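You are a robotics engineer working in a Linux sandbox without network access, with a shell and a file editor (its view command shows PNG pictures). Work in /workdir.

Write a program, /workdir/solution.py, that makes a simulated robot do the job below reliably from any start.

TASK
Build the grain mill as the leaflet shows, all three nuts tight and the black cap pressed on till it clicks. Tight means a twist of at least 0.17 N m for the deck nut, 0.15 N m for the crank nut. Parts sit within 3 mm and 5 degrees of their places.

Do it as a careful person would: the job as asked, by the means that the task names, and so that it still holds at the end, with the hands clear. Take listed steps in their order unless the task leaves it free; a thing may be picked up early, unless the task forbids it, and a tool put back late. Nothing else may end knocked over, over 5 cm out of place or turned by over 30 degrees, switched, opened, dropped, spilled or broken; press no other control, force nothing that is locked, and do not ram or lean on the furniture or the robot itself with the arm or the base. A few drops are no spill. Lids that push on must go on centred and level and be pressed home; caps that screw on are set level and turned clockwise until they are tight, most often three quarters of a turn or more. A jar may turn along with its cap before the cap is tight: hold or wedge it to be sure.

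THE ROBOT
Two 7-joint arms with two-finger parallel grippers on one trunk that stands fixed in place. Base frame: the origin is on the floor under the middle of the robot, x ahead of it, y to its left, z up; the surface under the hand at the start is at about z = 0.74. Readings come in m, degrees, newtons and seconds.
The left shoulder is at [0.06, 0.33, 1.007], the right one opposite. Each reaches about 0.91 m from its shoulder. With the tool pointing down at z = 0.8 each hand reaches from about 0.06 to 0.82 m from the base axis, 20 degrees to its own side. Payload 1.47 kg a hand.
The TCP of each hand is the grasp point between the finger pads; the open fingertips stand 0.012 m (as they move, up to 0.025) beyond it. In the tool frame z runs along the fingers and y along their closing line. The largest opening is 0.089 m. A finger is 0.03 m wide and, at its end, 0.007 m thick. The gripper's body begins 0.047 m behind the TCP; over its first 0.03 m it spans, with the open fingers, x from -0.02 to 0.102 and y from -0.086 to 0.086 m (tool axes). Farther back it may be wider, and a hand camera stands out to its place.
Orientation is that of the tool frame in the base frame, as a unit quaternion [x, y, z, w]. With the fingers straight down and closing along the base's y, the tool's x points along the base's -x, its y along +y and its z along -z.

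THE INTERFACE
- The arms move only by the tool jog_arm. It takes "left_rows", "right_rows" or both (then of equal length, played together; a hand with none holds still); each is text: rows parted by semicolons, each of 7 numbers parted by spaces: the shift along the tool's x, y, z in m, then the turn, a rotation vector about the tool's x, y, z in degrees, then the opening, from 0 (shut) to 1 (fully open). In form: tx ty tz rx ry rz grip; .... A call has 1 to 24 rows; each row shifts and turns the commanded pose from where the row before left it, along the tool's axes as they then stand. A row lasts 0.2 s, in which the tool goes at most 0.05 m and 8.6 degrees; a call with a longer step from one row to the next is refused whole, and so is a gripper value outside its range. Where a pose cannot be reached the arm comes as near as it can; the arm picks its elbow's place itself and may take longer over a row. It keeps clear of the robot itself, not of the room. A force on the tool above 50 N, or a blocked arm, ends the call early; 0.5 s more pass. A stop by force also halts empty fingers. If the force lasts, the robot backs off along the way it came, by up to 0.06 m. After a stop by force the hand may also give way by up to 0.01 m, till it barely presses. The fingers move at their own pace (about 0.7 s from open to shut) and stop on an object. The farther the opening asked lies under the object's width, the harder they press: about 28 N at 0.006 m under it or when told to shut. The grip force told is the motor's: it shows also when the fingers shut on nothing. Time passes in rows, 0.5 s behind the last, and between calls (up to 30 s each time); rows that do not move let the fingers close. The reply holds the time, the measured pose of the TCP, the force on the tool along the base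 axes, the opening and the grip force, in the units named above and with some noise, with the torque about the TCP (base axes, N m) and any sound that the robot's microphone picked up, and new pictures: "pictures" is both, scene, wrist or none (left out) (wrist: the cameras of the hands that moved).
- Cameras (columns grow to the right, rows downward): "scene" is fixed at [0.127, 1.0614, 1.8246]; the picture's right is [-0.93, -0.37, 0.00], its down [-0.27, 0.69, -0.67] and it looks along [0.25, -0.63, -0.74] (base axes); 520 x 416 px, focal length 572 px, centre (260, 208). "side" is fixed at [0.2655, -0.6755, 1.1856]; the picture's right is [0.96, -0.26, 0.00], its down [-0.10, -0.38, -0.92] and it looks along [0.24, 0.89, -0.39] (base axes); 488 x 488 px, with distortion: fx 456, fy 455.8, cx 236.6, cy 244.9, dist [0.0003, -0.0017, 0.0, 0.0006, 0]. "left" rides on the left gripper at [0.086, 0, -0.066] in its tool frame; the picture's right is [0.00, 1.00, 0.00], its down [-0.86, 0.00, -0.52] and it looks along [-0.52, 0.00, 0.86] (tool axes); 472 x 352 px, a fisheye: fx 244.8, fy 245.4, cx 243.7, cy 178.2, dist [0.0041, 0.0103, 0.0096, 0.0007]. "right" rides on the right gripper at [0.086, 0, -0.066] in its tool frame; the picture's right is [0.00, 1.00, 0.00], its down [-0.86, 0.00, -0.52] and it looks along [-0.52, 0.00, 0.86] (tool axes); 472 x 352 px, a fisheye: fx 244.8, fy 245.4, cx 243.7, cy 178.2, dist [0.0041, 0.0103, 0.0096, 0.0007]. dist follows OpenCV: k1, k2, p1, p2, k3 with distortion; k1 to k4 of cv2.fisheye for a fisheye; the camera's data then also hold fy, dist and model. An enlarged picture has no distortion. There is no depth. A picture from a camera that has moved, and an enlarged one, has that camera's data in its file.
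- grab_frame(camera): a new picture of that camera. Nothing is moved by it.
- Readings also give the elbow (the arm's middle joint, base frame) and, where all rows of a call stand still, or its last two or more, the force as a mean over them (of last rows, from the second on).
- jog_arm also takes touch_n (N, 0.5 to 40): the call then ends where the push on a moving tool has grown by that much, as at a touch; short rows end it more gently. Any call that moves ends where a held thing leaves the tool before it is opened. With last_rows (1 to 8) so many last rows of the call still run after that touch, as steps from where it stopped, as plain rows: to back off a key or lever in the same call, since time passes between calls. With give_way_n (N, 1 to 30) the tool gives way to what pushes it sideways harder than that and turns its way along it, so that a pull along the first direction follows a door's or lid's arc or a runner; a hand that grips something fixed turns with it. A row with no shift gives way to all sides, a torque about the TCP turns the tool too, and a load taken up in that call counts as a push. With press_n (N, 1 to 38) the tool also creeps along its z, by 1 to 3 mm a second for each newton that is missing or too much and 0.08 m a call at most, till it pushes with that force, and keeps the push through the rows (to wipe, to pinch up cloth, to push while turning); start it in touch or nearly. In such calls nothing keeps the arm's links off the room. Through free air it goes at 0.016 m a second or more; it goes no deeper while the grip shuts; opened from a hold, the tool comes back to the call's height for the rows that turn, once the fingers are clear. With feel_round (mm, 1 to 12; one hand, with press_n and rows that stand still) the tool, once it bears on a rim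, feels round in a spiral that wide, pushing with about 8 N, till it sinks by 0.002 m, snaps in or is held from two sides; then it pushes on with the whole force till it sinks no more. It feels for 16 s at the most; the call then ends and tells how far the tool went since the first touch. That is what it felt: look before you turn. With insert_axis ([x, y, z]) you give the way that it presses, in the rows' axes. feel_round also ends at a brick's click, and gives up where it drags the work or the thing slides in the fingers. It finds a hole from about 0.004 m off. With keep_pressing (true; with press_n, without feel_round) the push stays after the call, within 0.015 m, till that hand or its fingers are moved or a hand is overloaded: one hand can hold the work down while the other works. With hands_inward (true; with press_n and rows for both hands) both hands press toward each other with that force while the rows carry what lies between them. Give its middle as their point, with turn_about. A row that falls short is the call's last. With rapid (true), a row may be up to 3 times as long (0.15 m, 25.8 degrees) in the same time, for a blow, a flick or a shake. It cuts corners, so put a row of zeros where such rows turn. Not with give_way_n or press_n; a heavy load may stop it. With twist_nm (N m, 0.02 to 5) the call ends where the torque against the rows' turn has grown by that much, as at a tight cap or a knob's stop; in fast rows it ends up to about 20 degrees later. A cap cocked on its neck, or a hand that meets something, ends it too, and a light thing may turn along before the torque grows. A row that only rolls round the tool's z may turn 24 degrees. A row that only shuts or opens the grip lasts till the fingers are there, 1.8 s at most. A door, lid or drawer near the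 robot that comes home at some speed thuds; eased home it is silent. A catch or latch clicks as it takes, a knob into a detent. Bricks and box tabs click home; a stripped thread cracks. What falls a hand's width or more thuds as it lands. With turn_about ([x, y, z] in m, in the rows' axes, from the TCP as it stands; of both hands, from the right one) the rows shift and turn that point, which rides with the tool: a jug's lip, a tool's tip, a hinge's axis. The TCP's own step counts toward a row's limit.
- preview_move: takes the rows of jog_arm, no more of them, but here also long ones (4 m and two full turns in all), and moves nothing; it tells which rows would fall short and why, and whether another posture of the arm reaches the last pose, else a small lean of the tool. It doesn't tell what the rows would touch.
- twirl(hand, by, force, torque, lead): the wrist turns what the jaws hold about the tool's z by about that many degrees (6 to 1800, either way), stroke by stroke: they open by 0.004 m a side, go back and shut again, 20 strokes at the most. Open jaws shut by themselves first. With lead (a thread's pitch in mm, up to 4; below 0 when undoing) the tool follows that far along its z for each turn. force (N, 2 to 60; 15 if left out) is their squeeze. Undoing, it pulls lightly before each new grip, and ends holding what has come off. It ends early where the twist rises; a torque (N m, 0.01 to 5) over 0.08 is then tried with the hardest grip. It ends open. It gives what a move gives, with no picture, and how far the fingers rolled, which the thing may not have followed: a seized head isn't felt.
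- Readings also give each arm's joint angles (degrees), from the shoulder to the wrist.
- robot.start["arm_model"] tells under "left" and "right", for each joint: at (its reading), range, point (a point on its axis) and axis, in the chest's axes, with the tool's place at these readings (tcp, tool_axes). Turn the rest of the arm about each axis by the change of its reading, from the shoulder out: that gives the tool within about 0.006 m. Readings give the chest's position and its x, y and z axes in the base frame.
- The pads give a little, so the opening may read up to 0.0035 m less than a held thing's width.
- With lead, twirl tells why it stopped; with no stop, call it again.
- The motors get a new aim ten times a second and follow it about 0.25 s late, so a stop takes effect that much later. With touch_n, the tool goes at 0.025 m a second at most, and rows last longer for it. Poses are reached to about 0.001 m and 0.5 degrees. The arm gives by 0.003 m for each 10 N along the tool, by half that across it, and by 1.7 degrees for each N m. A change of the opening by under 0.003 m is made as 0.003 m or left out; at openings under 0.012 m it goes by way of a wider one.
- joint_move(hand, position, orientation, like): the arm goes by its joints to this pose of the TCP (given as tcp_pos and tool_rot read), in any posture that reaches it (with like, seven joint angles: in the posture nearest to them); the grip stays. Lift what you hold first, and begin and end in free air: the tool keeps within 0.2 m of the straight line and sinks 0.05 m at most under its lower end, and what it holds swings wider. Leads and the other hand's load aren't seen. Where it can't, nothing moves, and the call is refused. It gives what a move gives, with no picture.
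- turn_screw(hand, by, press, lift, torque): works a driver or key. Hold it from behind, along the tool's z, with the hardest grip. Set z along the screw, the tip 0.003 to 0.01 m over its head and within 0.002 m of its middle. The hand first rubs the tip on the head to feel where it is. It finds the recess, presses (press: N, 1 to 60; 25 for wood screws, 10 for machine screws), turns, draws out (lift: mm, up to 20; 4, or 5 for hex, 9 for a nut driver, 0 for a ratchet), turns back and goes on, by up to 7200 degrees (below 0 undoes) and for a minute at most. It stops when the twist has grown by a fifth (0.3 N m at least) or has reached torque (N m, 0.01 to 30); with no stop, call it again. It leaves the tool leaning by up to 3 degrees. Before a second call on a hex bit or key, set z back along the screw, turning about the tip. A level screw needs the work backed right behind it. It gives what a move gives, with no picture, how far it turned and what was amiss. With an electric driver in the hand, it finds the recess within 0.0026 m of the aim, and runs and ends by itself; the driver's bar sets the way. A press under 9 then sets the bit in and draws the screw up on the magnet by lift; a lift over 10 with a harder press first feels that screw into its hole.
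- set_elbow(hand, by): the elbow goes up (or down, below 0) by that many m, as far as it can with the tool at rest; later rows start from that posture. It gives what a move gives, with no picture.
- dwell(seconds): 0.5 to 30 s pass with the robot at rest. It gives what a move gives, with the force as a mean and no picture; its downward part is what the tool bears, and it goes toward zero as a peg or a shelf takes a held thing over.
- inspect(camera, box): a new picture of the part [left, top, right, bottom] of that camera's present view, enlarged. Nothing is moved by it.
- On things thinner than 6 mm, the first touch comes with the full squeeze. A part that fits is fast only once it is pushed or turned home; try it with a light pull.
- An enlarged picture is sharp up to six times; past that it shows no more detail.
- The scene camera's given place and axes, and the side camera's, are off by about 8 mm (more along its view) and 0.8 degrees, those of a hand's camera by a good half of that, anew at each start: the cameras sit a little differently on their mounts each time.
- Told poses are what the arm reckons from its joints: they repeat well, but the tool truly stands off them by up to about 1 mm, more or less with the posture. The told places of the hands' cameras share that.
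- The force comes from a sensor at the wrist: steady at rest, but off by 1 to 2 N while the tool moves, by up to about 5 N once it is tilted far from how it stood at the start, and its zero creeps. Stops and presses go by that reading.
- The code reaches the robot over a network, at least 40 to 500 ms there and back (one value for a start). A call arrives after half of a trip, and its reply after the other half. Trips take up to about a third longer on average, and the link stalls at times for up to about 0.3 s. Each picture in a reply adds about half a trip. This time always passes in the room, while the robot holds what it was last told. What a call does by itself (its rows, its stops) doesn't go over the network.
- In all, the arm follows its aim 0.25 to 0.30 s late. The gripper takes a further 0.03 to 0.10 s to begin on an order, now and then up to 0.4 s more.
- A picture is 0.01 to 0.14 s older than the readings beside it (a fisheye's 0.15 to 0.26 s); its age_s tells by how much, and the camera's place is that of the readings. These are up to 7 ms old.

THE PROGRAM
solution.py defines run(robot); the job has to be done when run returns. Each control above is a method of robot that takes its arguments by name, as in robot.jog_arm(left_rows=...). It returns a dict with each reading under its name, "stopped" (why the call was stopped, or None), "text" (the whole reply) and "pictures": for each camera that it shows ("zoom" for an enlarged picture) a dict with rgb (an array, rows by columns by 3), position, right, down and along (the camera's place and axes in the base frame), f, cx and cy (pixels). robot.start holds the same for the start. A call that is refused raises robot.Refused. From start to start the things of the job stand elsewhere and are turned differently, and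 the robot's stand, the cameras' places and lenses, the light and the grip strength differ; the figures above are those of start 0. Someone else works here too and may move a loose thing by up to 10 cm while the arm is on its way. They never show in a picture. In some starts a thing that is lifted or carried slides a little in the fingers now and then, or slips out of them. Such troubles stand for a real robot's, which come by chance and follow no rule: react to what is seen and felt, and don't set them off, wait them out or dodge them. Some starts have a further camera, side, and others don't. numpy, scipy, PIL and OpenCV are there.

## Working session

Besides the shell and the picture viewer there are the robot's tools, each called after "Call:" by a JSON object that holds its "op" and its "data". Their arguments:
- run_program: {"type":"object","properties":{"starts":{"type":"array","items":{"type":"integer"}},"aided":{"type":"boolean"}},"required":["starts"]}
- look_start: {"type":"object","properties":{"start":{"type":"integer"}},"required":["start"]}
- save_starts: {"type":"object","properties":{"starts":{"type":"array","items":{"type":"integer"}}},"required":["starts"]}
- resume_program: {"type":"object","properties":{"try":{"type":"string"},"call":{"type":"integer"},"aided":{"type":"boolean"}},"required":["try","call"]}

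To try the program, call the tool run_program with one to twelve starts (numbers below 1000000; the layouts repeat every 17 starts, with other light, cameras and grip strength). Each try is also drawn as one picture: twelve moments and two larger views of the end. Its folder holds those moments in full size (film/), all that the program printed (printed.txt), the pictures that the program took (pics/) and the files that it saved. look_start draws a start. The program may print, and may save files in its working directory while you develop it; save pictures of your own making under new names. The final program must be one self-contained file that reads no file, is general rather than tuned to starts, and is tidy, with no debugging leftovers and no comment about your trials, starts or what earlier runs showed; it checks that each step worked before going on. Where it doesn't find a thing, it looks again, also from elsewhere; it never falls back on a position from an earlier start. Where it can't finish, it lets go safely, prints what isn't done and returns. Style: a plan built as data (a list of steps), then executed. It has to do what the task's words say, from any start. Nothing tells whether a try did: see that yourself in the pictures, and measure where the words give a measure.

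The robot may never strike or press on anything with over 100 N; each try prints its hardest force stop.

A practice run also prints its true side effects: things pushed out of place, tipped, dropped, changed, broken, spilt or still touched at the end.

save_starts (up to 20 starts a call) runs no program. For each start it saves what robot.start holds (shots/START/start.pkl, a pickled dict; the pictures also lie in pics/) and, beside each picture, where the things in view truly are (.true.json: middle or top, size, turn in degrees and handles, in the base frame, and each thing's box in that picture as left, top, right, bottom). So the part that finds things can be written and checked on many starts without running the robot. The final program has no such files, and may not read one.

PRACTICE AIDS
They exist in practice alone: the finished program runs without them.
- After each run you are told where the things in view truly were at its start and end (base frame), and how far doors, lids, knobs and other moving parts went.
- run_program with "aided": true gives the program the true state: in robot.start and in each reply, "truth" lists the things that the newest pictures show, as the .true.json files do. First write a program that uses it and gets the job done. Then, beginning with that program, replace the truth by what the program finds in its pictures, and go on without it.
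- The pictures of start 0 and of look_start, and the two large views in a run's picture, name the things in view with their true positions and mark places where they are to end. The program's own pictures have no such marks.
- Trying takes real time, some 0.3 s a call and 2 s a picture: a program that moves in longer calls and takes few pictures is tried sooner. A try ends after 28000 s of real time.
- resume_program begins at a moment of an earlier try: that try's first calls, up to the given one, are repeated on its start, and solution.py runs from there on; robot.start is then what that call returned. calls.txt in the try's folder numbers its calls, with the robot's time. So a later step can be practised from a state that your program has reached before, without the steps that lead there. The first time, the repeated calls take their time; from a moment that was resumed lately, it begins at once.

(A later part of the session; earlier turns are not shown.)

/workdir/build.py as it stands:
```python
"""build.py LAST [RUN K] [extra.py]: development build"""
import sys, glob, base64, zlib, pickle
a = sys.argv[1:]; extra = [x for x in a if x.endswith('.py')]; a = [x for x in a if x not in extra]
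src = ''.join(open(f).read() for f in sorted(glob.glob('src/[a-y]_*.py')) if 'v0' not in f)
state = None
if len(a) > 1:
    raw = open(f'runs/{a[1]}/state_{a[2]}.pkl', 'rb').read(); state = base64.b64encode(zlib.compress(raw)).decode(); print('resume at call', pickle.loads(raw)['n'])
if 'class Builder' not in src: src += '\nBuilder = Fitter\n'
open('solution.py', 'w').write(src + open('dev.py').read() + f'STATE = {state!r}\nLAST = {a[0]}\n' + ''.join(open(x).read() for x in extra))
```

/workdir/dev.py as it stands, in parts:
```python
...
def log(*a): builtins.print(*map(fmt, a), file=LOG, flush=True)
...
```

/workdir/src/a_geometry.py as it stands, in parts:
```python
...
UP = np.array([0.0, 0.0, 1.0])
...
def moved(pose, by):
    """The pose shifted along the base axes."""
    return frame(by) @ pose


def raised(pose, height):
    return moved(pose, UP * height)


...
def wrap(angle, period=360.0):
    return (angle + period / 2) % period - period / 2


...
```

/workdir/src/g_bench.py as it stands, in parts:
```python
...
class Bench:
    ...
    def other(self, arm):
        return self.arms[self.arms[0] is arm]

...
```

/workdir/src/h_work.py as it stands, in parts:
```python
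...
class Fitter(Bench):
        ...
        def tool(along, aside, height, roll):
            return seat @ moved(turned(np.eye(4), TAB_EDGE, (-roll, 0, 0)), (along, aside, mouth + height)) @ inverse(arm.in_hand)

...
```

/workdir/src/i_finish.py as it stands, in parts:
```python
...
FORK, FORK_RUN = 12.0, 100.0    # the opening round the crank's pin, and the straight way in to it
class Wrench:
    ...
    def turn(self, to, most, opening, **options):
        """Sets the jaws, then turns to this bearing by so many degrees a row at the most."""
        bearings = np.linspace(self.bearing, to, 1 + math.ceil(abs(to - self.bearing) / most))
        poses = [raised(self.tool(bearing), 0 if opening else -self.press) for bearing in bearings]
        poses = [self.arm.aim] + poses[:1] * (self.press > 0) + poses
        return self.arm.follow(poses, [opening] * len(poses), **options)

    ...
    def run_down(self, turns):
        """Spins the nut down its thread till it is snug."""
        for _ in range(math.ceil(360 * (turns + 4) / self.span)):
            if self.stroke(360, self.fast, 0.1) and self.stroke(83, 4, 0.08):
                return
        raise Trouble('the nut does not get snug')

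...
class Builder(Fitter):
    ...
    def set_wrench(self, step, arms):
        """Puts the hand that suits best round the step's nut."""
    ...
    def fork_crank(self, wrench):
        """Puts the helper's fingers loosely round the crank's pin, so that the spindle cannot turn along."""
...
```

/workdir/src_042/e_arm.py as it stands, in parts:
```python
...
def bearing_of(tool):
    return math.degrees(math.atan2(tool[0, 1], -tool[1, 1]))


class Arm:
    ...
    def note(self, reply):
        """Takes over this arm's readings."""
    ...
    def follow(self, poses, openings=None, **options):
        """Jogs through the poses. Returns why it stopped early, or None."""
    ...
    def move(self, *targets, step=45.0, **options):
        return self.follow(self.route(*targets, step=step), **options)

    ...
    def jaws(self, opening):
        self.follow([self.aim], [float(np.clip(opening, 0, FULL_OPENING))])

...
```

Call:
{"op": "resume_program", "data": {"try": "runs/042_start13", "call": 610, "aided": true}}

```text
start 13: the program ran to its end; ended at 1289 s after 157 calls; force stops 0; side effects: mill crank is still touched; mill top is still touched; picture: runs/044_start13/film.png
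truly, at the start (base frame, m): mill base middle [0.663, 0.154, 0.798], turned -89.0 degrees; notched side panel middle [0.731, 0.444, 0.783], turned -97.0 degrees; plain back panel middle [0.767, 0.44, 0.783], turned -97.0 degrees; notched side panel middle [0.803, 0.436, 0.783], turned -97.0 degrees; meal drawer middle [0.631, 0.331, 0.776], turned -39.0 degrees; spindle bridge middle [0.812, 0.562, 0.75], turned -116.0 degrees; square spindle middle [0.636, -0.046, 0.806], turned -93.0 degrees; gap ring middle [0.445, -0.081, 0.743], turned -5.0 degrees; cone burr middle [0.56, -0.121, 0.75], turned -113.0 degrees; bearing sleeve middle [0.501, 0.024, 0.765], turned 171.0 degrees; mill deck middle [0.482, 0.571, 0.752], turned -134.0 degrees; ring burr middle [0.558, -0.191, 0.753], turned 6.0 degrees; copper hopper middle [0.778, -0.155, 0.762], turned -115.0 degrees; mill crank middle [0.382, -0.121, 0.766], turned -104.0 degrees; crank grip middle [0.473, 0.341, 0.755], turned -78.0 degrees; deck nut middle [0.545, 0.181, 0.746], turned -102.0 degrees
truly, at the end (base frame, m): mill base middle [0.663, 0.154, 0.798], turned -89.0 degrees; notched side panel middle [0.663, 0.202, 0.795], turned -179.0 degrees; notched side panel middle [0.664, 0.106, 0.795], turned -179.0 degrees; meal drawer middle [0.65, 0.154, 0.794], turned -90.0 degrees; spindle bridge middle [0.664, 0.155, 0.803], turned 91.0 degrees; square spindle middle [0.664, 0.153, 0.857], turned -105.0 degrees; cone burr middle [0.664, 0.154, 0.834], turned -105.0 degrees; bearing sleeve middle [0.664, 0.153, 0.87], turned -168.0 degrees; mill deck middle [0.663, 0.154, 0.839], turned 91.0 degrees; ring burr middle [0.663, 0.153, 0.84], turned -35.0 degrees; copper hopper middle [0.664, 0.152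, 0.869], turned -102.0 degrees; mill crank middle [0.659, 0.117, 0.919], turned -100.0 degrees; crank grip middle [0.473, 0.341, 0.755], turned -78.0 degrees; deck nut middle [0.712, 0.107, 0.851], turned -173.0 degrees; deck nut middle [0.614, 0.201, 0.851], turned -62.0 degrees; crank nut middle [0.665, 0.151, 0.912], turned 151.0 degrees
FAILED SystemError()
```

```bash
cd /workdir; grep -e TW -e failed -e Error -e TROUBLE -e 'press' runs/044_start13/log.txt | cut -c1-170
```

```text
  TW forked sp -92.00 cr -94.00 twist -2 crz 918.00 hop -89.00 helper z 931.5 [0.2 0.4 0.5] Tz 0.00
  TW touched sp -92.00 cr -94.00 twist -2 crz 918.00 hop -89.00 helper z 918.9 [-0.1 0.6 1.4] Tz 0.00
  TW loaded sp -93.00 cr -94.00 twist -1 crz 918.00 hop -89.00 helper z 918.4 [0.1 -0.5 3.2] Tz 0.00
  TW run False sp -101.00 cr -98.00 twist 3 crz 918.00 hop -90.00 helper z 918.3 [-0.5 0.7 2.9] Tz 3.00
  TW run False sp -101.00 cr -99.00 twist 2 crz 918.00 hop -90.00 helper z 917.9 [0.3 2.0 3.0] Tz 2.00
  TW run False sp -98.00 cr -97.00 twist 1 crz 915.00 hop -88.00 helper z 913.0 [-0.2 2.2 3.1] Tz 5.00
  TW run True sp -96.00 cr -96.00 twist 0 crz 913.00 hop -87.00 helper z 909.2 [-0.3 1.5 2.7] Tz 2.00
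B failed the nut does not get tight
  TW unloaded sp -97.00 cr -94.00 twist 3 crz 918.00 hop -88.00 helper z 937.2 [-0.2 0.2 0.2] Tz 3.00
  TW backed 250 sp -89.00 cr -91.00 twist -2 crz 918.00 hop -92.00 helper z 937.3 [0.4 0.4 0.4] Tz 0.00
  TW run False sp -100.00 cr -96.00 twist 4 crz 918.00 hop -93.00 helper z 937.2 [-0.3 0.2 0.3] Tz 2.00
  TW run False sp -102.00 cr -97.00 twist 5 crz 920.00 hop -92.00 helper z 937.2 [-0.1 0.3 0.6] Tz 2.00
  TW run False sp -103.00 cr -97.00 twist 6 crz 921.00 hop -93.00 helper z 937.0 [-0.1 0.3 0.5] Tz 1.00
  TW run True sp -98.00 cr -92.00 twist 6 crz 921.00 hop -93.00 helper z 936.9 [0.7 0.2 0.7] Tz 0.00
  TW A snug sp -98.00 cr -92.00 twist 6 crz 920.00 hop -93.00 helper z 936.9 [0.7 0.3 0.7] Tz 0.00
  TW back 25 sp -99.00 cr -93.00 twist 6 crz 920.00 hop -93.00 helper z 936.7 [0.5 0.8 0.3] Tz -5.00
  TW back 50 sp -98.00 cr -93.00 twist 5 crz 920.00 hop -103.00 helper z 936.8 [-0.1 0.8 0.5] Tz -2.00
  TW back 75 sp -96.00 cr -93.00 twist 3 crz 920.00 hop -103.00 helper z 936.8 [0.2 0.4 0.4] Tz 0.00
  TW back 100 sp -93.00 cr -93.00 twist 0 crz 920.00 hop -103.00 helper z 936.8 [0.1 0.4 0.3] Tz -1.00
  TW back 125 sp -91.00 cr -93.00 twist -2 crz 920.00 hop -103.00 helper z 936.8 [0.0 0.6 0.4] Tz -1.00
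  TW fwd 6 sp -97.00 cr -98.00 twist -1 crz 920.00 hop -103.00 helper z 936.8 [0.0 0.6 0.5] Tz 1.00
  TW fwd 12 sp -101.00 cr -98.00 twist 3 crz 920.00 hop -103.00 helper z 936.8 [0.1 0.7 0.4] Tz 1.00
  TW fwd 18 sp -103.00 cr -98.00 twist 5 crz 920.00 hop -103.00 helper z 936.8 [0.0 0.3 0.3] Tz 1.00
  TW back 40 sp -93.00 cr -94.00 twist -1 crz 920.00 hop -103.00 helper z 936.8 [0.2 0.5 0.3] Tz -2.00
  TW fwd 11 sp -100.00 cr -98.00 twist 2 crz 920.00 hop -103.00 helper z 936.8 [0.0 0.6 0.2] Tz 0.00
  TW touched sp -100.00 cr -98.00 twist 2 crz 920.00 hop -103.00 helper z 925.1 [0.4 0.8 1.0] Tz 0.00
  TW loaded sp -100.00 cr -98.00 twist 2 crz 919.00 hop -103.00 helper z 924.6 [0.5 0.3 3.1] Tz 0.00
  TW C tight sp -105.00 cr -100.00 twist 5 crz 919.00 hop -102.00 helper z 924.1 [0.4 0.3 0.4] Tz 1.00
  TW unloaded sp -105.00 cr -100.00 twist 5 crz 919.00 hop -102.00 helper z 933.0 [-0.5 0.8 0.8] Tz 1.00
    raise SystemError
SystemError
TROUBLE FAILED SystemError()
```

```bash
cd /workdir && cat > x1.py <<'E'

def tw(s, tag):
    r = s.arms[0].robot; T = {t['name']: t for t in r.grab_frame(camera='scene')['truth']}
    h = s.helper; w = s.other(h); h.note(r.dwell(seconds=0.5)); 
    log('  TW', tag, 'sp', T['square spindle']['yaw'], 'cr', T['mill crank']['yaw'], 'twist %.0f' % wrap(T['mill crank']['yaw'] - T['square spindle']['yaw'], 90), 'crz', T['mill crank']['centre'][2] * 1000, 'hop', T['copper hopper']['yaw'], T['copper hopper']['centre'][2] * 1000, 'helper z %.1f' % h.pose[2, 3], h.force, 'b %.0f' % bearing_of(w.pose))
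def tighten_crank_nut(self, step):
    w = self.set_wrench(step, [self.other(self.helper)]); h = self.helper
    self.fork_crank(w); home = h.aim
    def back(angle):
        w.turn(w.first - angle, w.fast, w.wide); w.turn(w.first, 10, 0)
    def load(n):
        h.move(raised(h.aim, -16), step=1.5, touch_n=1.5); h.aim = h.pose
        h.follow([h.aim] * 6, press_n=n, insert_axis=[float(v) for v in h.pose[:3, :3].T @ -UP], keep_pressing=True)
    def go(fast, twist=0.22):
        bs = list(np.linspace(w.first, w.first - fast, 1 + math.ceil(fast / w.fast))[1:])
        bs += list(np.arange(bs[-1] - 6, w.last, -6))[:24 - len(bs)]
        return w.arm.follow([w.tool(b) for b in bs], [0] * len(bs), twist_nm=twist)
    def unload():
        w.arm.jaws(w.wide); h.aim = h.pose; h.move(home)
    w.run_down(step.short); tw(self, 'snug')
    back(110); tw(self, 'back'); load(1.5); tw(self, 'load'); log(go(90)); tw(self, 'D1'); unload()
    back(160); tw(self, 'back'); load(3); tw(self, 'load'); log(go(90)); tw(self, 'D2'); unload()
    back(160); tw(self, 'back'); h.jaws(0); tw(self, 'gripped')
    radial = self.mill['crank'].pose[:3, 0] * (1, 1, 0)
    h.move(moved(h.aim, 2.0 * radial)); tw(self, 'pulled'); log(go(90)); tw(self, 'E'); h.jaws(FORK); unload()
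    back(160); tw(self, 'back'); log(go(140)); tw(self, 'F'); unload()
    raise SystemError
Builder.tighten_crank_nut = tighten_crank_nut
E
python build.py 16 042_start13 15 x1.py
```

```text
resume at call 610
```

Call:
{"op": "resume_program", "data": {"try": "runs/042_start13", "call": 610, "aided": true}}

```text
start 13: the program ran to its end; ended at 1206 s after 115 calls; force stops 0; side effects: none; picture: runs/045_start13/film.png
truly, at the start (base frame, m): mill base middle [0.663, 0.154, 0.798], turned -89.0 degrees; notched side panel middle [0.731, 0.444, 0.783], turned -97.0 degrees; plain back panel middle [0.767, 0.44, 0.783], turned -97.0 degrees; notched side panel middle [0.803, 0.436, 0.783], turned -97.0 degrees; meal drawer middle [0.631, 0.331, 0.776], turned -39.0 degrees; spindle bridge middle [0.812, 0.562, 0.75], turned -116.0 degrees; square spindle middle [0.636, -0.046, 0.806], turned -93.0 degrees; gap ring middle [0.445, -0.081, 0.743], turned -5.0 degrees; cone burr middle [0.56, -0.121, 0.75], turned -113.0 degrees; bearing sleeve middle [0.501, 0.024, 0.765], turned 171.0 degrees; mill deck middle [0.482, 0.571, 0.752], turned -134.0 degrees; ring burr middle [0.558, -0.191, 0.753], turned 6.0 degrees; copper hopper middle [0.778, -0.155, 0.762], turned -115.0 degrees; mill crank middle [0.382, -0.121, 0.766], turned -104.0 degrees; crank grip middle [0.473, 0.341, 0.755], turned -78.0 degrees; deck nut middle [0.545, 0.181, 0.746], turned -102.0 degrees
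truly, at the end (base frame, m): mill base middle [0.663, 0.154, 0.798], turned -89.0 degrees; notched side panel middle [0.662, 0.202, 0.795], turned -179.0 degrees; notched side panel middle [0.664, 0.106, 0.795], turned -179.0 degrees; meal drawer middle [0.65, 0.154, 0.794], turned -90.0 degrees; spindle bridge middle [0.663, 0.155, 0.803], turned 91.0 degrees; square spindle middle [0.663, 0.153, 0.857], turned -100.0 degrees; cone burr middle [0.663, 0.154, 0.834], turned -101.0 degrees; bearing sleeve middle [0.664, 0.153, 0.87], turned -165.0 degrees; mill deck middle [0.663, 0.153, 0.839], turned 91.0 degrees; ring burr middle [0.664, 0.153, 0.84], turned -24.0 degrees; copper hopper middle [0.664, 0.153, 0.869], turned -89.0 degrees; mill crank middle [0.659, 0.116, 0.92], turned -97.0 degrees; crank grip middle [0.473, 0.341, 0.755], turned -78.0 degrees; deck nut middle [0.712, 0.107, 0.851], turned -173.0 degrees; deck nut middle [0.614, 0.201, 0.851], turned -62.0 degrees; crank nut middle [0.663, 0.151, 0.912], turned 162.0 degrees
FAILED SystemError()
```

```bash
cd /workdir; sed -n '/TW snug/,$p' runs/045_start13/log.txt | grep -e TW -e failed -e Error -e TROUBLE -e 'stroke' -e None | cut -c1-150
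```

```text
  TW snug sp -103.00 cr -96.00 twist 7 crz 920.00 hop -90.00 869.00 helper z 931.1 [0.2 0.2 0.5] b 118
  TW back sp -95.00 cr -95.00 twist 0 crz 920.00 hop -90.00 869.00 helper z 931.1 [0.2 0.5 0.4] b 124
  TW load sp -95.00 cr -95.00 twist 0 crz 920.00 hop -90.00 869.00 helper z 924.9 [0.2 0.8 1.6] b 124
  #683 stroke 24 b -24 F [1.0 0.0 -0.9] T [-11.0 -5.0 8.0] w 24.90 j7 -0.20
  TW D1 sp -101.00 cr -100.00 twist 1 crz 920.00 hop -90.00 869.00 helper z 925.6 [0.5 1.2 1.4] b -24
  TW back sp -89.00 cr -92.00 twist -3 crz 920.00 hop -90.00 869.00 helper z 930.9 [0.1 0.4 0.7] b 124
  TW load sp -89.00 cr -92.00 twist -3 crz 920.00 hop -90.00 869.00 helper z 925.2 [0.0 0.3 3.2] b 124
  #696 stroke 24 b -22 F [0.8 -1.0 -0.8] T [-14.0 -9.0 5.0] w 25.20 j7 0.60
  TW D2 sp -95.00 cr -98.00 twist -3 crz 920.00 hop -90.00 869.00 helper z 924.9 [-0.4 1.9 3.1] b -22
  TW back sp -88.00 cr -92.00 twist -4 crz 920.00 hop -89.00 869.00 helper z 930.6 [0.1 0.3 0.5] b 124
  TW gripped sp -88.00 cr -94.00 twist -6 crz 920.00 hop -89.00 869.00 helper z 930.6 [0.1 0.3 0.8] b 124
  TW pulled sp -88.00 cr -94.00 twist -6 crz 920.00 hop -88.00 869.00 helper z 930.5 [0.7 2.6 0.5] b 124
  #711 stroke 24 b -17 F [-0.9 0.4 -0.3] T [-16.0 2.0 -5.0] w 24.90 j7 5.20
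  TW E sp -96.00 cr -95.00 twist 1 crz 920.00 hop -88.00 869.00 helper z 930.8 [1.1 0.7 0.5] b -17
  TW back sp -92.00 cr -94.00 twist -2 crz 920.00 hop -88.00 869.00 helper z 932.0 [0.2 0.6 0.5] b 124
  #721 stroke 24 b -21 F [0.7 0.8 -1.0] T [-14.0 -12.0 4.0] w 24.90 j7 1.10
  TW F sp -101.00 cr -98.00 twist 3 crz 920.00 hop -89.00 869.00 helper z 932.2 [0.1 0.6 0.6] b -21
    raise SystemError
SystemError
TROUBLE FAILED SystemError()
```

```bash
cd /workdir && wc -l src/*.py && cat src/i_finish.py && cat x1.py
```

```text
   246 src/a_geometry.py
   108 src/b_parts.py
   247 src/c_vision.py
   172 src/d_find.py
   221 src/e_arm.py
   128 src/f_plan.py
   232 src/g_bench.py
   503 src/h_work.py
   179 src/i_finish.py
    43 src/j_run.py
  2079 total


# ----------------------------------------------------------------------------
# Tightening the nuts and pressing the cap home
# ----------------------------------------------------------------------------

CRANK_LENGTH = 72.3
FORK, FORK_RUN = 12.0, 100.0    # the opening round the crank's pin, and the straight way in to it


class Wrench:
    """A hand round an upright nut. It turns about the nut through the widest range of bearings that is free."""

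    def __init__(self, arm, nut, lean, others):
        self.arm, self.lean, self.grip, self.centre = arm, lean, GRIPS[nut.kind][0], nut.pose[:3, 3]
        self.press = 0.0        # how far the hand bears down on the nut while it turns it
        self.wide, self.fast = self.grip.width + 10, 8 if lean else 23

        def free(bearing):
            tool = self.tool(bearing)
            return np.isfinite(arm.strain(tool)) and all(clearance(body, others, 3) > 1 for body in hand_bodies(tool, self.wide))

        runs = itertools.groupby(arm.azimuth(nut.pose) + np.arange(-140, 141, 10), free)
        self.bearings = max((list(run) for is_free, run in runs if is_free), key=len, default=[0])
        self.last, self.first = self.bearings[0], self.bearings[-1]
        self.middle, self.span = (self.first + self.last) / 2, self.first - self.last

    def tool(self, bearing):
        return moved(self.grip.tool(bearing, self.lean), self.centre)

    @property
    def bearing(self):
        return self.middle + wrap(bearing_of(self.arm.aim) - self.middle)

    def turn(self, to, most, opening, **options):
        """Sets the jaws, then turns to this bearing by so many degrees a row at the most."""
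        bearings = np.linspace(self.bearing, to, 1 + math.ceil(abs(to - self.bearing) / most))
        poses = [raised(self.tool(bearing), 0 if opening else -self.press) for bearing in bearings]
        poses = [self.arm.aim] + poses[:1] * (self.press > 0) + poses
        return self.arm.follow(poses, [opening] * len(poses), **options)

    def stroke(self, length, most, twist):
        """Takes a new grip and turns clockwise. Returns whether the twist was reached."""
        self.turn(self.first, self.fast, self.wide)
        reason = self.turn(max(self.first - length, self.last), most, 0, twist_nm=twist)
        if abs(self.arm.width - self.grip.width) > 4:
            raise Trouble('the nut is not between the fingers')
        return reason is not None and 'torque' in reason

    def run_down(self, turns):
        """Spins the nut down its thread till it is snug."""
        for _ in range(math.ceil(360 * (turns + 4) / self.span)):
            if self.stroke(360, self.fast, 0.1) and self.stroke(83, 4, 0.08):
                return
        raise Trouble('the nut does not get snug')

    def tighten(self, twist):
        """Turns till the wrist feels well over this twist, or at least a little over it where the fingers slip first."""
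        for spare in (0.07, 0.07, 0.07, 0.03, 0.02):
            if self.stroke(104, 5, twist + spare) and self.stroke(41, 2, twist + spare):
                return
        raise Trouble('the nut does not get tight')


class Builder(Fitter):

    @property
    def helper(self):
        """The arm that holds the crank while the other tightens its nut."""
        return self.other(self.nearer_arm(self.mill['base'].middle))

    def turns(self, step):
        """The crank goes on pointing to the helper's side."""
        if step.kind != 'crank':
            return step.turns
        return [min(step.turns, key=lambda turn: abs(wrap(heading(self.seat(step, turn)) - 110 * self.helper.outward)))]

    def set_wrench(self, step, arms):
        """Puts the hand that suits best round the step's nut."""
        nut, seat = self.mill[step.name], self.seat(step, 0)
        others = self.obstacles(but=nut)
        wrench = max((Wrench(arm, Thing(nut.kind, seat), lean, others) for arm in arms for lean in (0, 10, 20, 30)),
                     key=lambda w: min(w.span, 130) / (1 + w.lean / 10) - norm(w.arm.pose[:3, 3] - w.centre) / 50)
        if wrench.span < 40:
            raise Trouble(f'no hand can turn the {step.name}')
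        arm = wrench.arm
        self.get_ready(arm, wrench.tool(wrench.middle))
        self.view_mill(arm, raised(wrench.tool(wrench.middle), 40), step.name, *{'crank'} & set(self.mill))
        wrench.centre = np.array([*nut.pose[:2, 3], self.seat(step, 0)[2, 3]])
        self.travel(arm, raised(wrench.tool(wrench.middle), 25), wrench.wide + 10)
        arm.settle(raised(wrench.tool(wrench.middle), 25))
        if arm.move(raised(arm.aim, -25), step=6, touch_n=5):
            raise Trouble(f'the fingers met something on their way to the {step.name}')
        return wrench

    def fork_crank(self, wrench):
        """Puts the helper's fingers loosely round the crank's pin, so that the spindle cannot turn along."""
        helper, crank = self.helper, self.mill['crank']
        hub = frame(crank.pose[:3, 3], (0, 0, heading(crank.pose)))
        others = self.obstacles() + [body for b in wrench.bearings[::2] for body in hand_bodies(wrench.tool(b), wrench.wide)]
        options = []
        for skew, lean in itertools.product(range(-45, 46, 15), (60, 75, 90)):
            tool = hub @ tool_pose((CRANK_LENGTH, 0, 33), 180 + skew, lean) @ shift(z=12 - finger_reach(FORK))
            aslant = wrap(bearing_of(tool) + 70 * helper.outward)
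            strain = max(helper.strain(tool), helper.strain(tool @ shift(z=-FORK_RUN)))
            options.append((strain + (abs(aslant) / 2 + abs(skew) + 90 - lean) / 60, tool))
        for cost, tool in sorted(options, key=lambda option: option[0]):
            if np.isfinite(cost) and all(clearance(body, others) > 3 for back in np.linspace(0, FORK_RUN, 5)
                                         for body in hand_bodies(tool @ shift(z=-back), 36)):
                self.travel(helper, tool @ shift(z=-FORK_RUN), 36)
                if helper.move(tool, step=15, touch_n=6):
                    raise Trouble('the helping hand met something on its way to the crank')
                return helper.jaws(FORK)
        raise Trouble('no hand can hold the crank')

    def tighten_deck_nut(self, step):
        wrench = self.set_wrench(step, self.arms)
        wrench.run_down(step.short)
        wrench.tighten(step.twist)
        self.let_off(wrench)

    def tighten_crank_nut(self, step):
        """Bearing down on the nut keeps the spindle still, and so square in the crank's hole."""
        wrench = self.set_wrench(step, [self.other(self.helper)])
        self.fork_crank(wrench)
        wrench.press = 2.5
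        wrench.run_down(step.short)
        wrench.tighten(step.twist)
        self.mill['crank'].pose = levelled(self.mill['crank'].pose)
        self.let_off(wrench)
        self.helper.jaws(36)
        self.helper.move(self.helper.aim @ shift(z=-FORK_RUN), step=15)
        self.park(self.helper)

    def let_off(self, wrench):
        wrench.arm.jaws(wrench.wide)
        self.back_off(wrench.arm)

    def press_cap(self, step):
        """Presses on the cap with the shut fingertips, harder each time, till it clicks."""
        cap = self.mill[step.name]
        top = apply(cap.pose, (0, 0, cap.shape.high[2]))

        def tool(arm, lean):
            return tool_pose(top, arm.azimuth(cap.pose), lean) @ shift(x=12 * (lean > 0), z=-finger_reach(0))

        arm, lean = min(itertools.product(self.arms, (0, 10, 20, 30)), key=lambda way: way[1] / 10
                        + way[0].strain(raised(tool(*way), 10)) + norm(way[0].pose[:3, 3] - top) / 1000)
        self.get_ready(arm, tool(arm, lean))
        self.view_mill(arm, raised(tool(arm, lean), 35), step.name)
        top = apply(cap.pose, (0, 0, cap.shape.high[2]))
        self.travel(arm, raised(tool(arm, lean), 20))
        arm.jaws(0)
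        arm.settle(raised(tool(arm, lean), 6))
        for force in (12, 18, 25, 32):
            arm.move(raised(arm.aim, -30), step=1.5, touch_n=force)
            arm.move(raised(tool(arm, lean), 6), step=4)
            if any(hand.clicked for hand in self.arms):
                return arm.move(raised(arm.aim, 30))
        raise Trouble('the cap does not click')

    def point_crank(self, step):
        """Turns the spindle by its nut till the crank points as on the leaflet."""
        crank = self.mill['crank']
        wrench = self.set_wrench(step, self.arms)
        for _ in range(8):
            off = wrap(heading(crank.pose) - heading(self.mill['base'].pose))
            if abs(off) < 2:
                break
            turn = np.clip(off, -wrench.span, wrench.span)
            wrench.turn(wrench.middle + turn / 2, wrench.fast, wrench.wide)
            wrench.turn(wrench.middle - turn / 2, 5, 0)
            wrench.arm.jaws(wrench.wide)
            hub = frame(crank.pose[:3, 3])
            for name in ('crank', 'crank grip', 'cap'):
                self.mill[name].pose = hub @ spin(z=-turn) @ inverse(hub) @ self.mill[name].pose
            wrench.turn(wrench.middle, wrench.fast, wrench.wide)
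            self.measure_part(wrench.arm, 'crank')
        self.let_off(wrench)

def tw(s, tag):
    r = s.arms[0].robot; T = {t['name']: t for t in r.grab_frame(camera='scene')['truth']}
    h = s.helper; w = s.other(h); h.note(r.dwell(seconds=0.5)); 
    log('  TW', tag, 'sp', T['square spindle']['yaw'], 'cr', T['mill crank']['yaw'], 'twist %.0f' % wrap(T['mill crank']['yaw'] - T['square spindle']['yaw'], 90), 'crz', T['mill crank']['centre'][2] * 1000, 'hop', T['copper hopper']['yaw'], T['copper hopper']['centre'][2] * 1000, 'helper z %.1f' % h.pose[2, 3], h.force, 'b %.0f' % bearing_of(w.pose))
def tighten_crank_nut(self, step):
    w = self.set_wrench(step, [self.other(self.helper)]); h = self.helper
    self.fork_crank(w); home = h.aim
    def back(angle):
        w.turn(w.first - angle, w.fast, w.wide); w.turn(w.first, 10, 0)
    def load(n):
        h.move(raised(h.aim, -16), step=1.5, touch_n=1.5); h.aim = h.pose
        h.follow([h.aim] * 6, press_n=n, insert_axis=[float(v) for v in h.pose[:3, :3].T @ -UP], keep_pressing=True)
    def go(fast, twist=0.22):
        bs = list(np.linspace(w.first, w.first - fast, 1 + math.ceil(fast / w.fast))[1:])
        bs += list(np.arange(bs[-1] - 6, w.last, -6))[:24 - len(bs)]
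        return w.arm.follow([w.tool(b) for b in bs], [0] * len(bs), twist_nm=twist)
    def unload():
        w.arm.jaws(w.wide); h.aim = h.pose; h.move(home)
    w.run_down(step.short); tw(self, 'snug')
    back(110); tw(self, 'back'); load(1.5); tw(self, 'load'); log(go(90)); tw(self, 'D1'); unload()
    back(160); tw(self, 'back'); load(3); tw(self, 'load'); log(go(90)); tw(self, 'D2'); unload()
    back(160); tw(self, 'back'); h.jaws(0); tw(self, 'gripped')
    radial = self.mill['crank'].pose[:3, 0] * (1, 1, 0)
    h.move(moved(h.aim, 2.0 * radial)); tw(self, 'pulled'); log(go(90)); tw(self, 'E'); h.jaws(FORK); unload()
    back(160); tw(self, 'back'); log(go(140)); tw(self, 'F'); unload()
    raise SystemError
Builder.tighten_crank_nut = tighten_crank_nut
```

```bash
cd /workdir && cat src/j_run.py && cat dev.py && cat build.py && cat ed.py
```

```text
# ----------------------------------------------------------------------------
# The whole job
# ----------------------------------------------------------------------------

TRIES = 7


@dataclass(frozen=True)
class Task:
    name: str
    action: Callable
    steps: tuple = ()


PLAN = [
    Task('find the parts', Builder.survey),
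    Task('move the parts that the mill would shut in', Builder.bring_forward),
    *(Task(f'fit the {step.name}', Builder.fit, (step,)) for step in STEPS),
    Task('point the crank as on the leaflet', Builder.point_crank, tuple(step for step in STEPS if step.name == 'crank nut')),
]
WITHDRAW = Task('take the hands clear', Builder.withdraw)


def carry_out(builder, task):
    """Does the task, starting afresh with empty hands after each trouble. Returns whether it is done."""
    for _ in range(TRIES):
        try:
            builder.clear_hands()
            task.action(builder, *task.steps)
            return True
        except Trouble as trouble:
            print(f'{task.name}: {trouble}')
    return False


def run(robot):
    builder = Builder(robot)
    undone = list(itertools.dropwhile(lambda task: carry_out(builder, task), PLAN))
    if not carry_out(builder, WITHDRAW):
        undone.append(WITHDRAW)
    print('Not done: ' + '; '.join(task.name for task in undone) if undone else 'The mill is built.')


# development aids (not in the final program)
import builtins, pickle, time, os, base64, zlib, traceback
LOG = open('log.txt', 'w')
def fmt(x):
    if isinstance(x, np.ndarray) and x.shape == (4, 4): return '<%.1f %.1f %.1f|%s>' % (*x[:3, 3], ' '.join('%.1f' % v for v in (heading(x), tilt(x))))
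    if isinstance(x, np.ndarray): return '[' + ' '.join('%.1f' % v for v in x.ravel()) + ']'
    return '%.2f' % x if isinstance(x, float) else str(x)
def log(*a): builtins.print(*map(fmt, a), file=LOG, flush=True)
class Counted:
    def __init__(self, robot, n=0): self._r, self.n, self.start, self.Refused = robot, n, robot.start, robot.Refused
    def __getattr__(self, name):
        def call(**k):
            r = getattr(self._r, name)(**k); self.n += 1; self.last = r
            odd = [l[:200] for l in r['text'].split('\n') if l.strip() and not l.startswith(('left_', 'right_', 'clock', 'chest', 'truth', 'left joints', 'right joints')) and 'joints allow a turn' not in l and 'as much as was asked' not in l and name != 'inspect']
            if odd: log('   #%d' % self.n, name, *odd)
            return r
        return call
def wrapm(cls, name, before=None, after=None):
    f = getattr(cls, name, None)
    if f is None: return
    def g(self, *a, **k):
        c = before(self, *a, **k) if before else None
        r = f(self, *a, **k)
        if after: after(self, r, c, *a, **k)
        return r
    setattr(cls, name, g)
LASTFIT, LOOKED, PICS = [None], [], [0]
_find_near = find_near
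def find_near(shape, poses, view, prior, bodies, *a):
    f = _find_near(shape, poses, view, prior, bodies, *a); LASTFIT[0] = (shape, f, view, bodies, poses[0]); return f
def overlay(tag):
    shape, f, view, bodies, _ = LASTFIT[0]
    im = np.clip(255 * (view.rgb[:, :, ::-1] / 255.) ** 0.7, 0, 255).astype(np.uint8).copy()
    pts, _, _ = visible_edges(shape, f.pose, view, bodies, 500)
    for p in view.project(apply(f.pose, pts)): cv2.circle(im, tuple(np.round(p * 4).astype(int)), 3, (0, 255, 255), -1, cv2.LINE_AA, 2)
    im = im[::-1, ::-1].copy(); cv2.putText(im, tag, (3, 14), 0, .5, (0, 0, 255), 1)
    cv2.imwrite('o%s.jpg' % tag.replace(' ', '_'), im)
KIND = {id(s): k for k, s in SHAPES.items()}
def _look(self, r, c, arm, thing, *a, **k):
    _, f, view, bodies, pose = LASTFIT[0]; overlay('%04d %s' % (arm.robot.n, thing.kind))
    LOOKED.append(dict(n=arm.robot.n, kind=thing.kind, held=thing is arm.held, pose=pose, fit=f.pose, bodies=[(KIND[id(s)], p) for s, p in bodies]))
    pickle.dump(LOOKED, open('looks.pkl', 'wb'))
    log('  #%d look' % arm.robot.n, arm.side[0], thing.kind + ('*' if thing is arm.held else ''), 'sup %.2f len %d' % (f.support, f.length), 'd', change_between(pose, f.pose))
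wrapm(Fitter, 'look', after=_look)
VIEWS = {}
def _picture(self, view, c, *a, **k):
    VIEWS[self.robot.n] = dict(tool=view.tool, mount=self.mount, opening=view.opening, f=view.focal, cx=view.centre[0] + .5, cy=view.centre[1] + .5, k=len(VIEWS))
    pickle.dump(VIEWS, open('views.pkl', 'wb'))
wrapm(Arm, 'picture', after=_picture)
def _overview(self, view, c, arm, *a, **k):
    if self.loose: cv2.imwrite('o%04d_overview.jpg' % arm.robot.n, view.rgb[::-1, ::-1, ::-1])
wrapm(Bench, 'overview', after=_overview)
wrapm(Fitter, 'write_off', lambda s, arm: log('DROP', arm.dropped.kind, '#%d' % arm.robot.n, 'at', arm.pose @ arm.in_hand, 'origin', arm.dropped.origin, 'w', arm.width))
wrapm(Fitter, 'set_down', lambda s, arm, seat: log('SETDOWN', arm.held.kind, seat))
wrapm(Fitter, 'check', after=lambda s, r, c, step, short: log('  CHECKED', step.name, (inverse(s.seat(step, 0)) @ s.mill[step.name].pose)))
wrapm(Fitter, 'hook_in', after=lambda s, r, c, arm, seat, *a: log('  #%d HOOKED' % arm.robot.n, s.offset_from(arm, seat), 'F', arm.force, r))
def yaws(s, tag):
    try: log('  YAWS', tag, *['%s %.1f' % (t['name'], t['yaw']) for t in s.arms[0].robot.grab_frame(camera='scene').get('truth', []) if t['name'] in ('square spindle', 'mill crank', 'copper hopper', 'cone burr')])
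    except Exception as e: log('  YAWS', repr(e))
wrapm(Builder, 'fork_crank', after=lambda s, *a: yaws(s, 'forked'))
wrapm(Builder, 'tighten_crank_nut', after=lambda s, *a: yaws(s, 'tight'))
_print = builtins.print
def print(*a): _print(*a); log('TROUBLE', *a)
wrapm(Fitter, 'choose', lambda *a: time.process_time(), lambda s, r, c, thing, seats, *a: None)
wrapm(Fitter, 'grasp', lambda s, thing, r, rise: log('  choose', r.arm.side, 'w', r.grip.width, 'lean %.0f' % (180 - tilt(r.hold)), 'bearing %.0f' % bearing_of(thing.pose @ r.hold), 'slide', r.slide, 'at', thing.pose))
wrapm(Bench, 'search', lambda s, kind: log('SEARCH', kind))
wrapm(Fitter, 'relay', lambda s, step, thing: log('RELAY', thing.kind))
wrapm(Fitter, 'lower', after=lambda s, r, c, arm, seat, h, *a, **k: log('  #%d lower' % arm.robot.n, 'to', float(h), 'at', s.offset_from(arm, seat), 'F', arm.force, bool(r)))
wrapm(Arm, 'jaws', after=lambda s, r, c, o: log('  #%d jaws %.1f -> %.1f' % (s.robot.n, o, s.width), 'F', s.force, 'joints', np.array(s.joints).round().astype(int).tolist(), s.posture(s.pose)[1].round().astype(int).tolist()))
wrapm(Arm, 'rest', lambda s: s.pose, lambda s, r, c: norm(c[:3, 3] - s.pose[:3, 3]) > 0.3 and log('  #%d crept' % s.robot.n, s.pose[:3, 3] - c[:3, 3]))
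wrapm(Arm, 'settle', lambda s, t: (s.robot.n, s.pose), lambda s, r, c, t: log('  #%d settle' % s.robot.n, 'n', s.robot.n - c[0], 'was', change_between(t, c[1]), 'is', change_between(t, s.pose)))
wrapm(Arm, 'follow', after=lambda s, r, c, poses, *a, **k: 'twist_nm' in k and log('  #%d stroke' % s.robot.n, len(poses), 'b %.0f' % bearing_of(s.pose), 'F', s.force, 'T', s.torque * 100, 'w', s.width, 'j7', s.joints[6]))
def dump(bench, k):
    d = dict(n=bench.arms[0].robot.n, k=k, loose=[(t.kind, t.pose) for t in bench.loose], mill={n: (t.kind, t.pose) for n, t in bench.mill.items()},
             walls=[(s.low, s.high, p) for s, p in bench.walls],
             arms=[{a: ({**b, 'rgb': None} if a == 'lens' else b) for a, b in vars(arm).items() if a not in ('robot', 'reply')} for arm in bench.arms])
    pickle.dump(d, open('state_%d.pkl' % k, 'wb'))
def restore(robot, blob):
    d = pickle.loads(zlib.decompress(base64.b64decode(blob))); robot.n = d['n']
    b = Builder.__new__(Builder); b.arms = []
    for v in d['arms']:
        a = Arm.__new__(Arm); vars(a).update(v); a.robot = robot; a.at_rest = False; a.clicked = False; a.held_width = a.dropped = None; b.arms.append(a)
    b.loose = [Thing(*t) for t in d['loose']]; b.mill = {n: Thing(*t) for n, t in d['mill'].items()}; b.missing = []; b.landmark = 'deck' if 'deck' in b.mill else 'base'
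    b.walls = [(Shape([Box(*zip(lo, hi))], pitch=12), p) for lo, hi, p in d['walls']]
    return b, d['k']
def run(robot):
    robot = Counted(robot)
    if STATE: bench, first = restore(robot, STATE); first += 2
    else: bench, first = Builder(robot), 0
    try:
        for k, task in list(enumerate(PLAN))[first:LAST + 2]:
            if k > 1: dump(bench, k - 2)
            log('STEP', k - 2, task.name.replace('fit the ', '')[:15], '#%d' % robot.n, 'cpu %.0f' % time.process_time())
            if 'before' in globals(): before(bench, task)
            assert carry_out(bench, task), 'gave up'
            if k == 0: log('survey', len(bench.loose))
        dump(bench, LAST); log('END', '#%d' % robot.n)
        if 'extra' in globals(): extra(bench, robot)
    except Exception as e:
        log(traceback.format_exc()[-900:]); print('FAILED', repr(e)[:150])
    if LAST > 18: log('DONE', carry_out(bench, WITHDRAW), '#%d' % robot.n)
"""build.py LAST [RUN K] [extra.py]: development build"""
import sys, glob, base64, zlib, pickle
a = sys.argv[1:]; extra = [x for x in a if x.endswith('.py')]; a = [x for x in a if x not in extra]
src = ''.join(open(f).read() for f in sorted(glob.glob('src/[a-y]_*.py')) if 'v0' not in f)
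state = None
if len(a) > 1:
    raw = open(f'runs/{a[1]}/state_{a[2]}.pkl', 'rb').read(); state = base64.b64encode(zlib.compress(raw)).decode(); print('resume at call', pickle.loads(raw)['n'])
if 'class Builder' not in src: src += '\nBuilder = Fitter\n'
open('solution.py', 'w').write(src + open('dev.py').read() + f'STATE = {state!r}\nLAST = {a[0]}\n' + ''.join(open(x).read() for x in extra))
def sub(p, *pairs):
    s=open(p).read()
    for a,b in zip(pairs[::2],pairs[1::2]):
        assert s.count(a)==1,(p,a,s.count(a))
        s=s.replace(a,b)
    open(p,'w').write(s)
def between(p, a, b, new):
    s=open(p).read(); i=s.index(a); j=s.index(b,i) if b else len(s)
    open(p,'w').write(s[:i]+new+s[j:])
```

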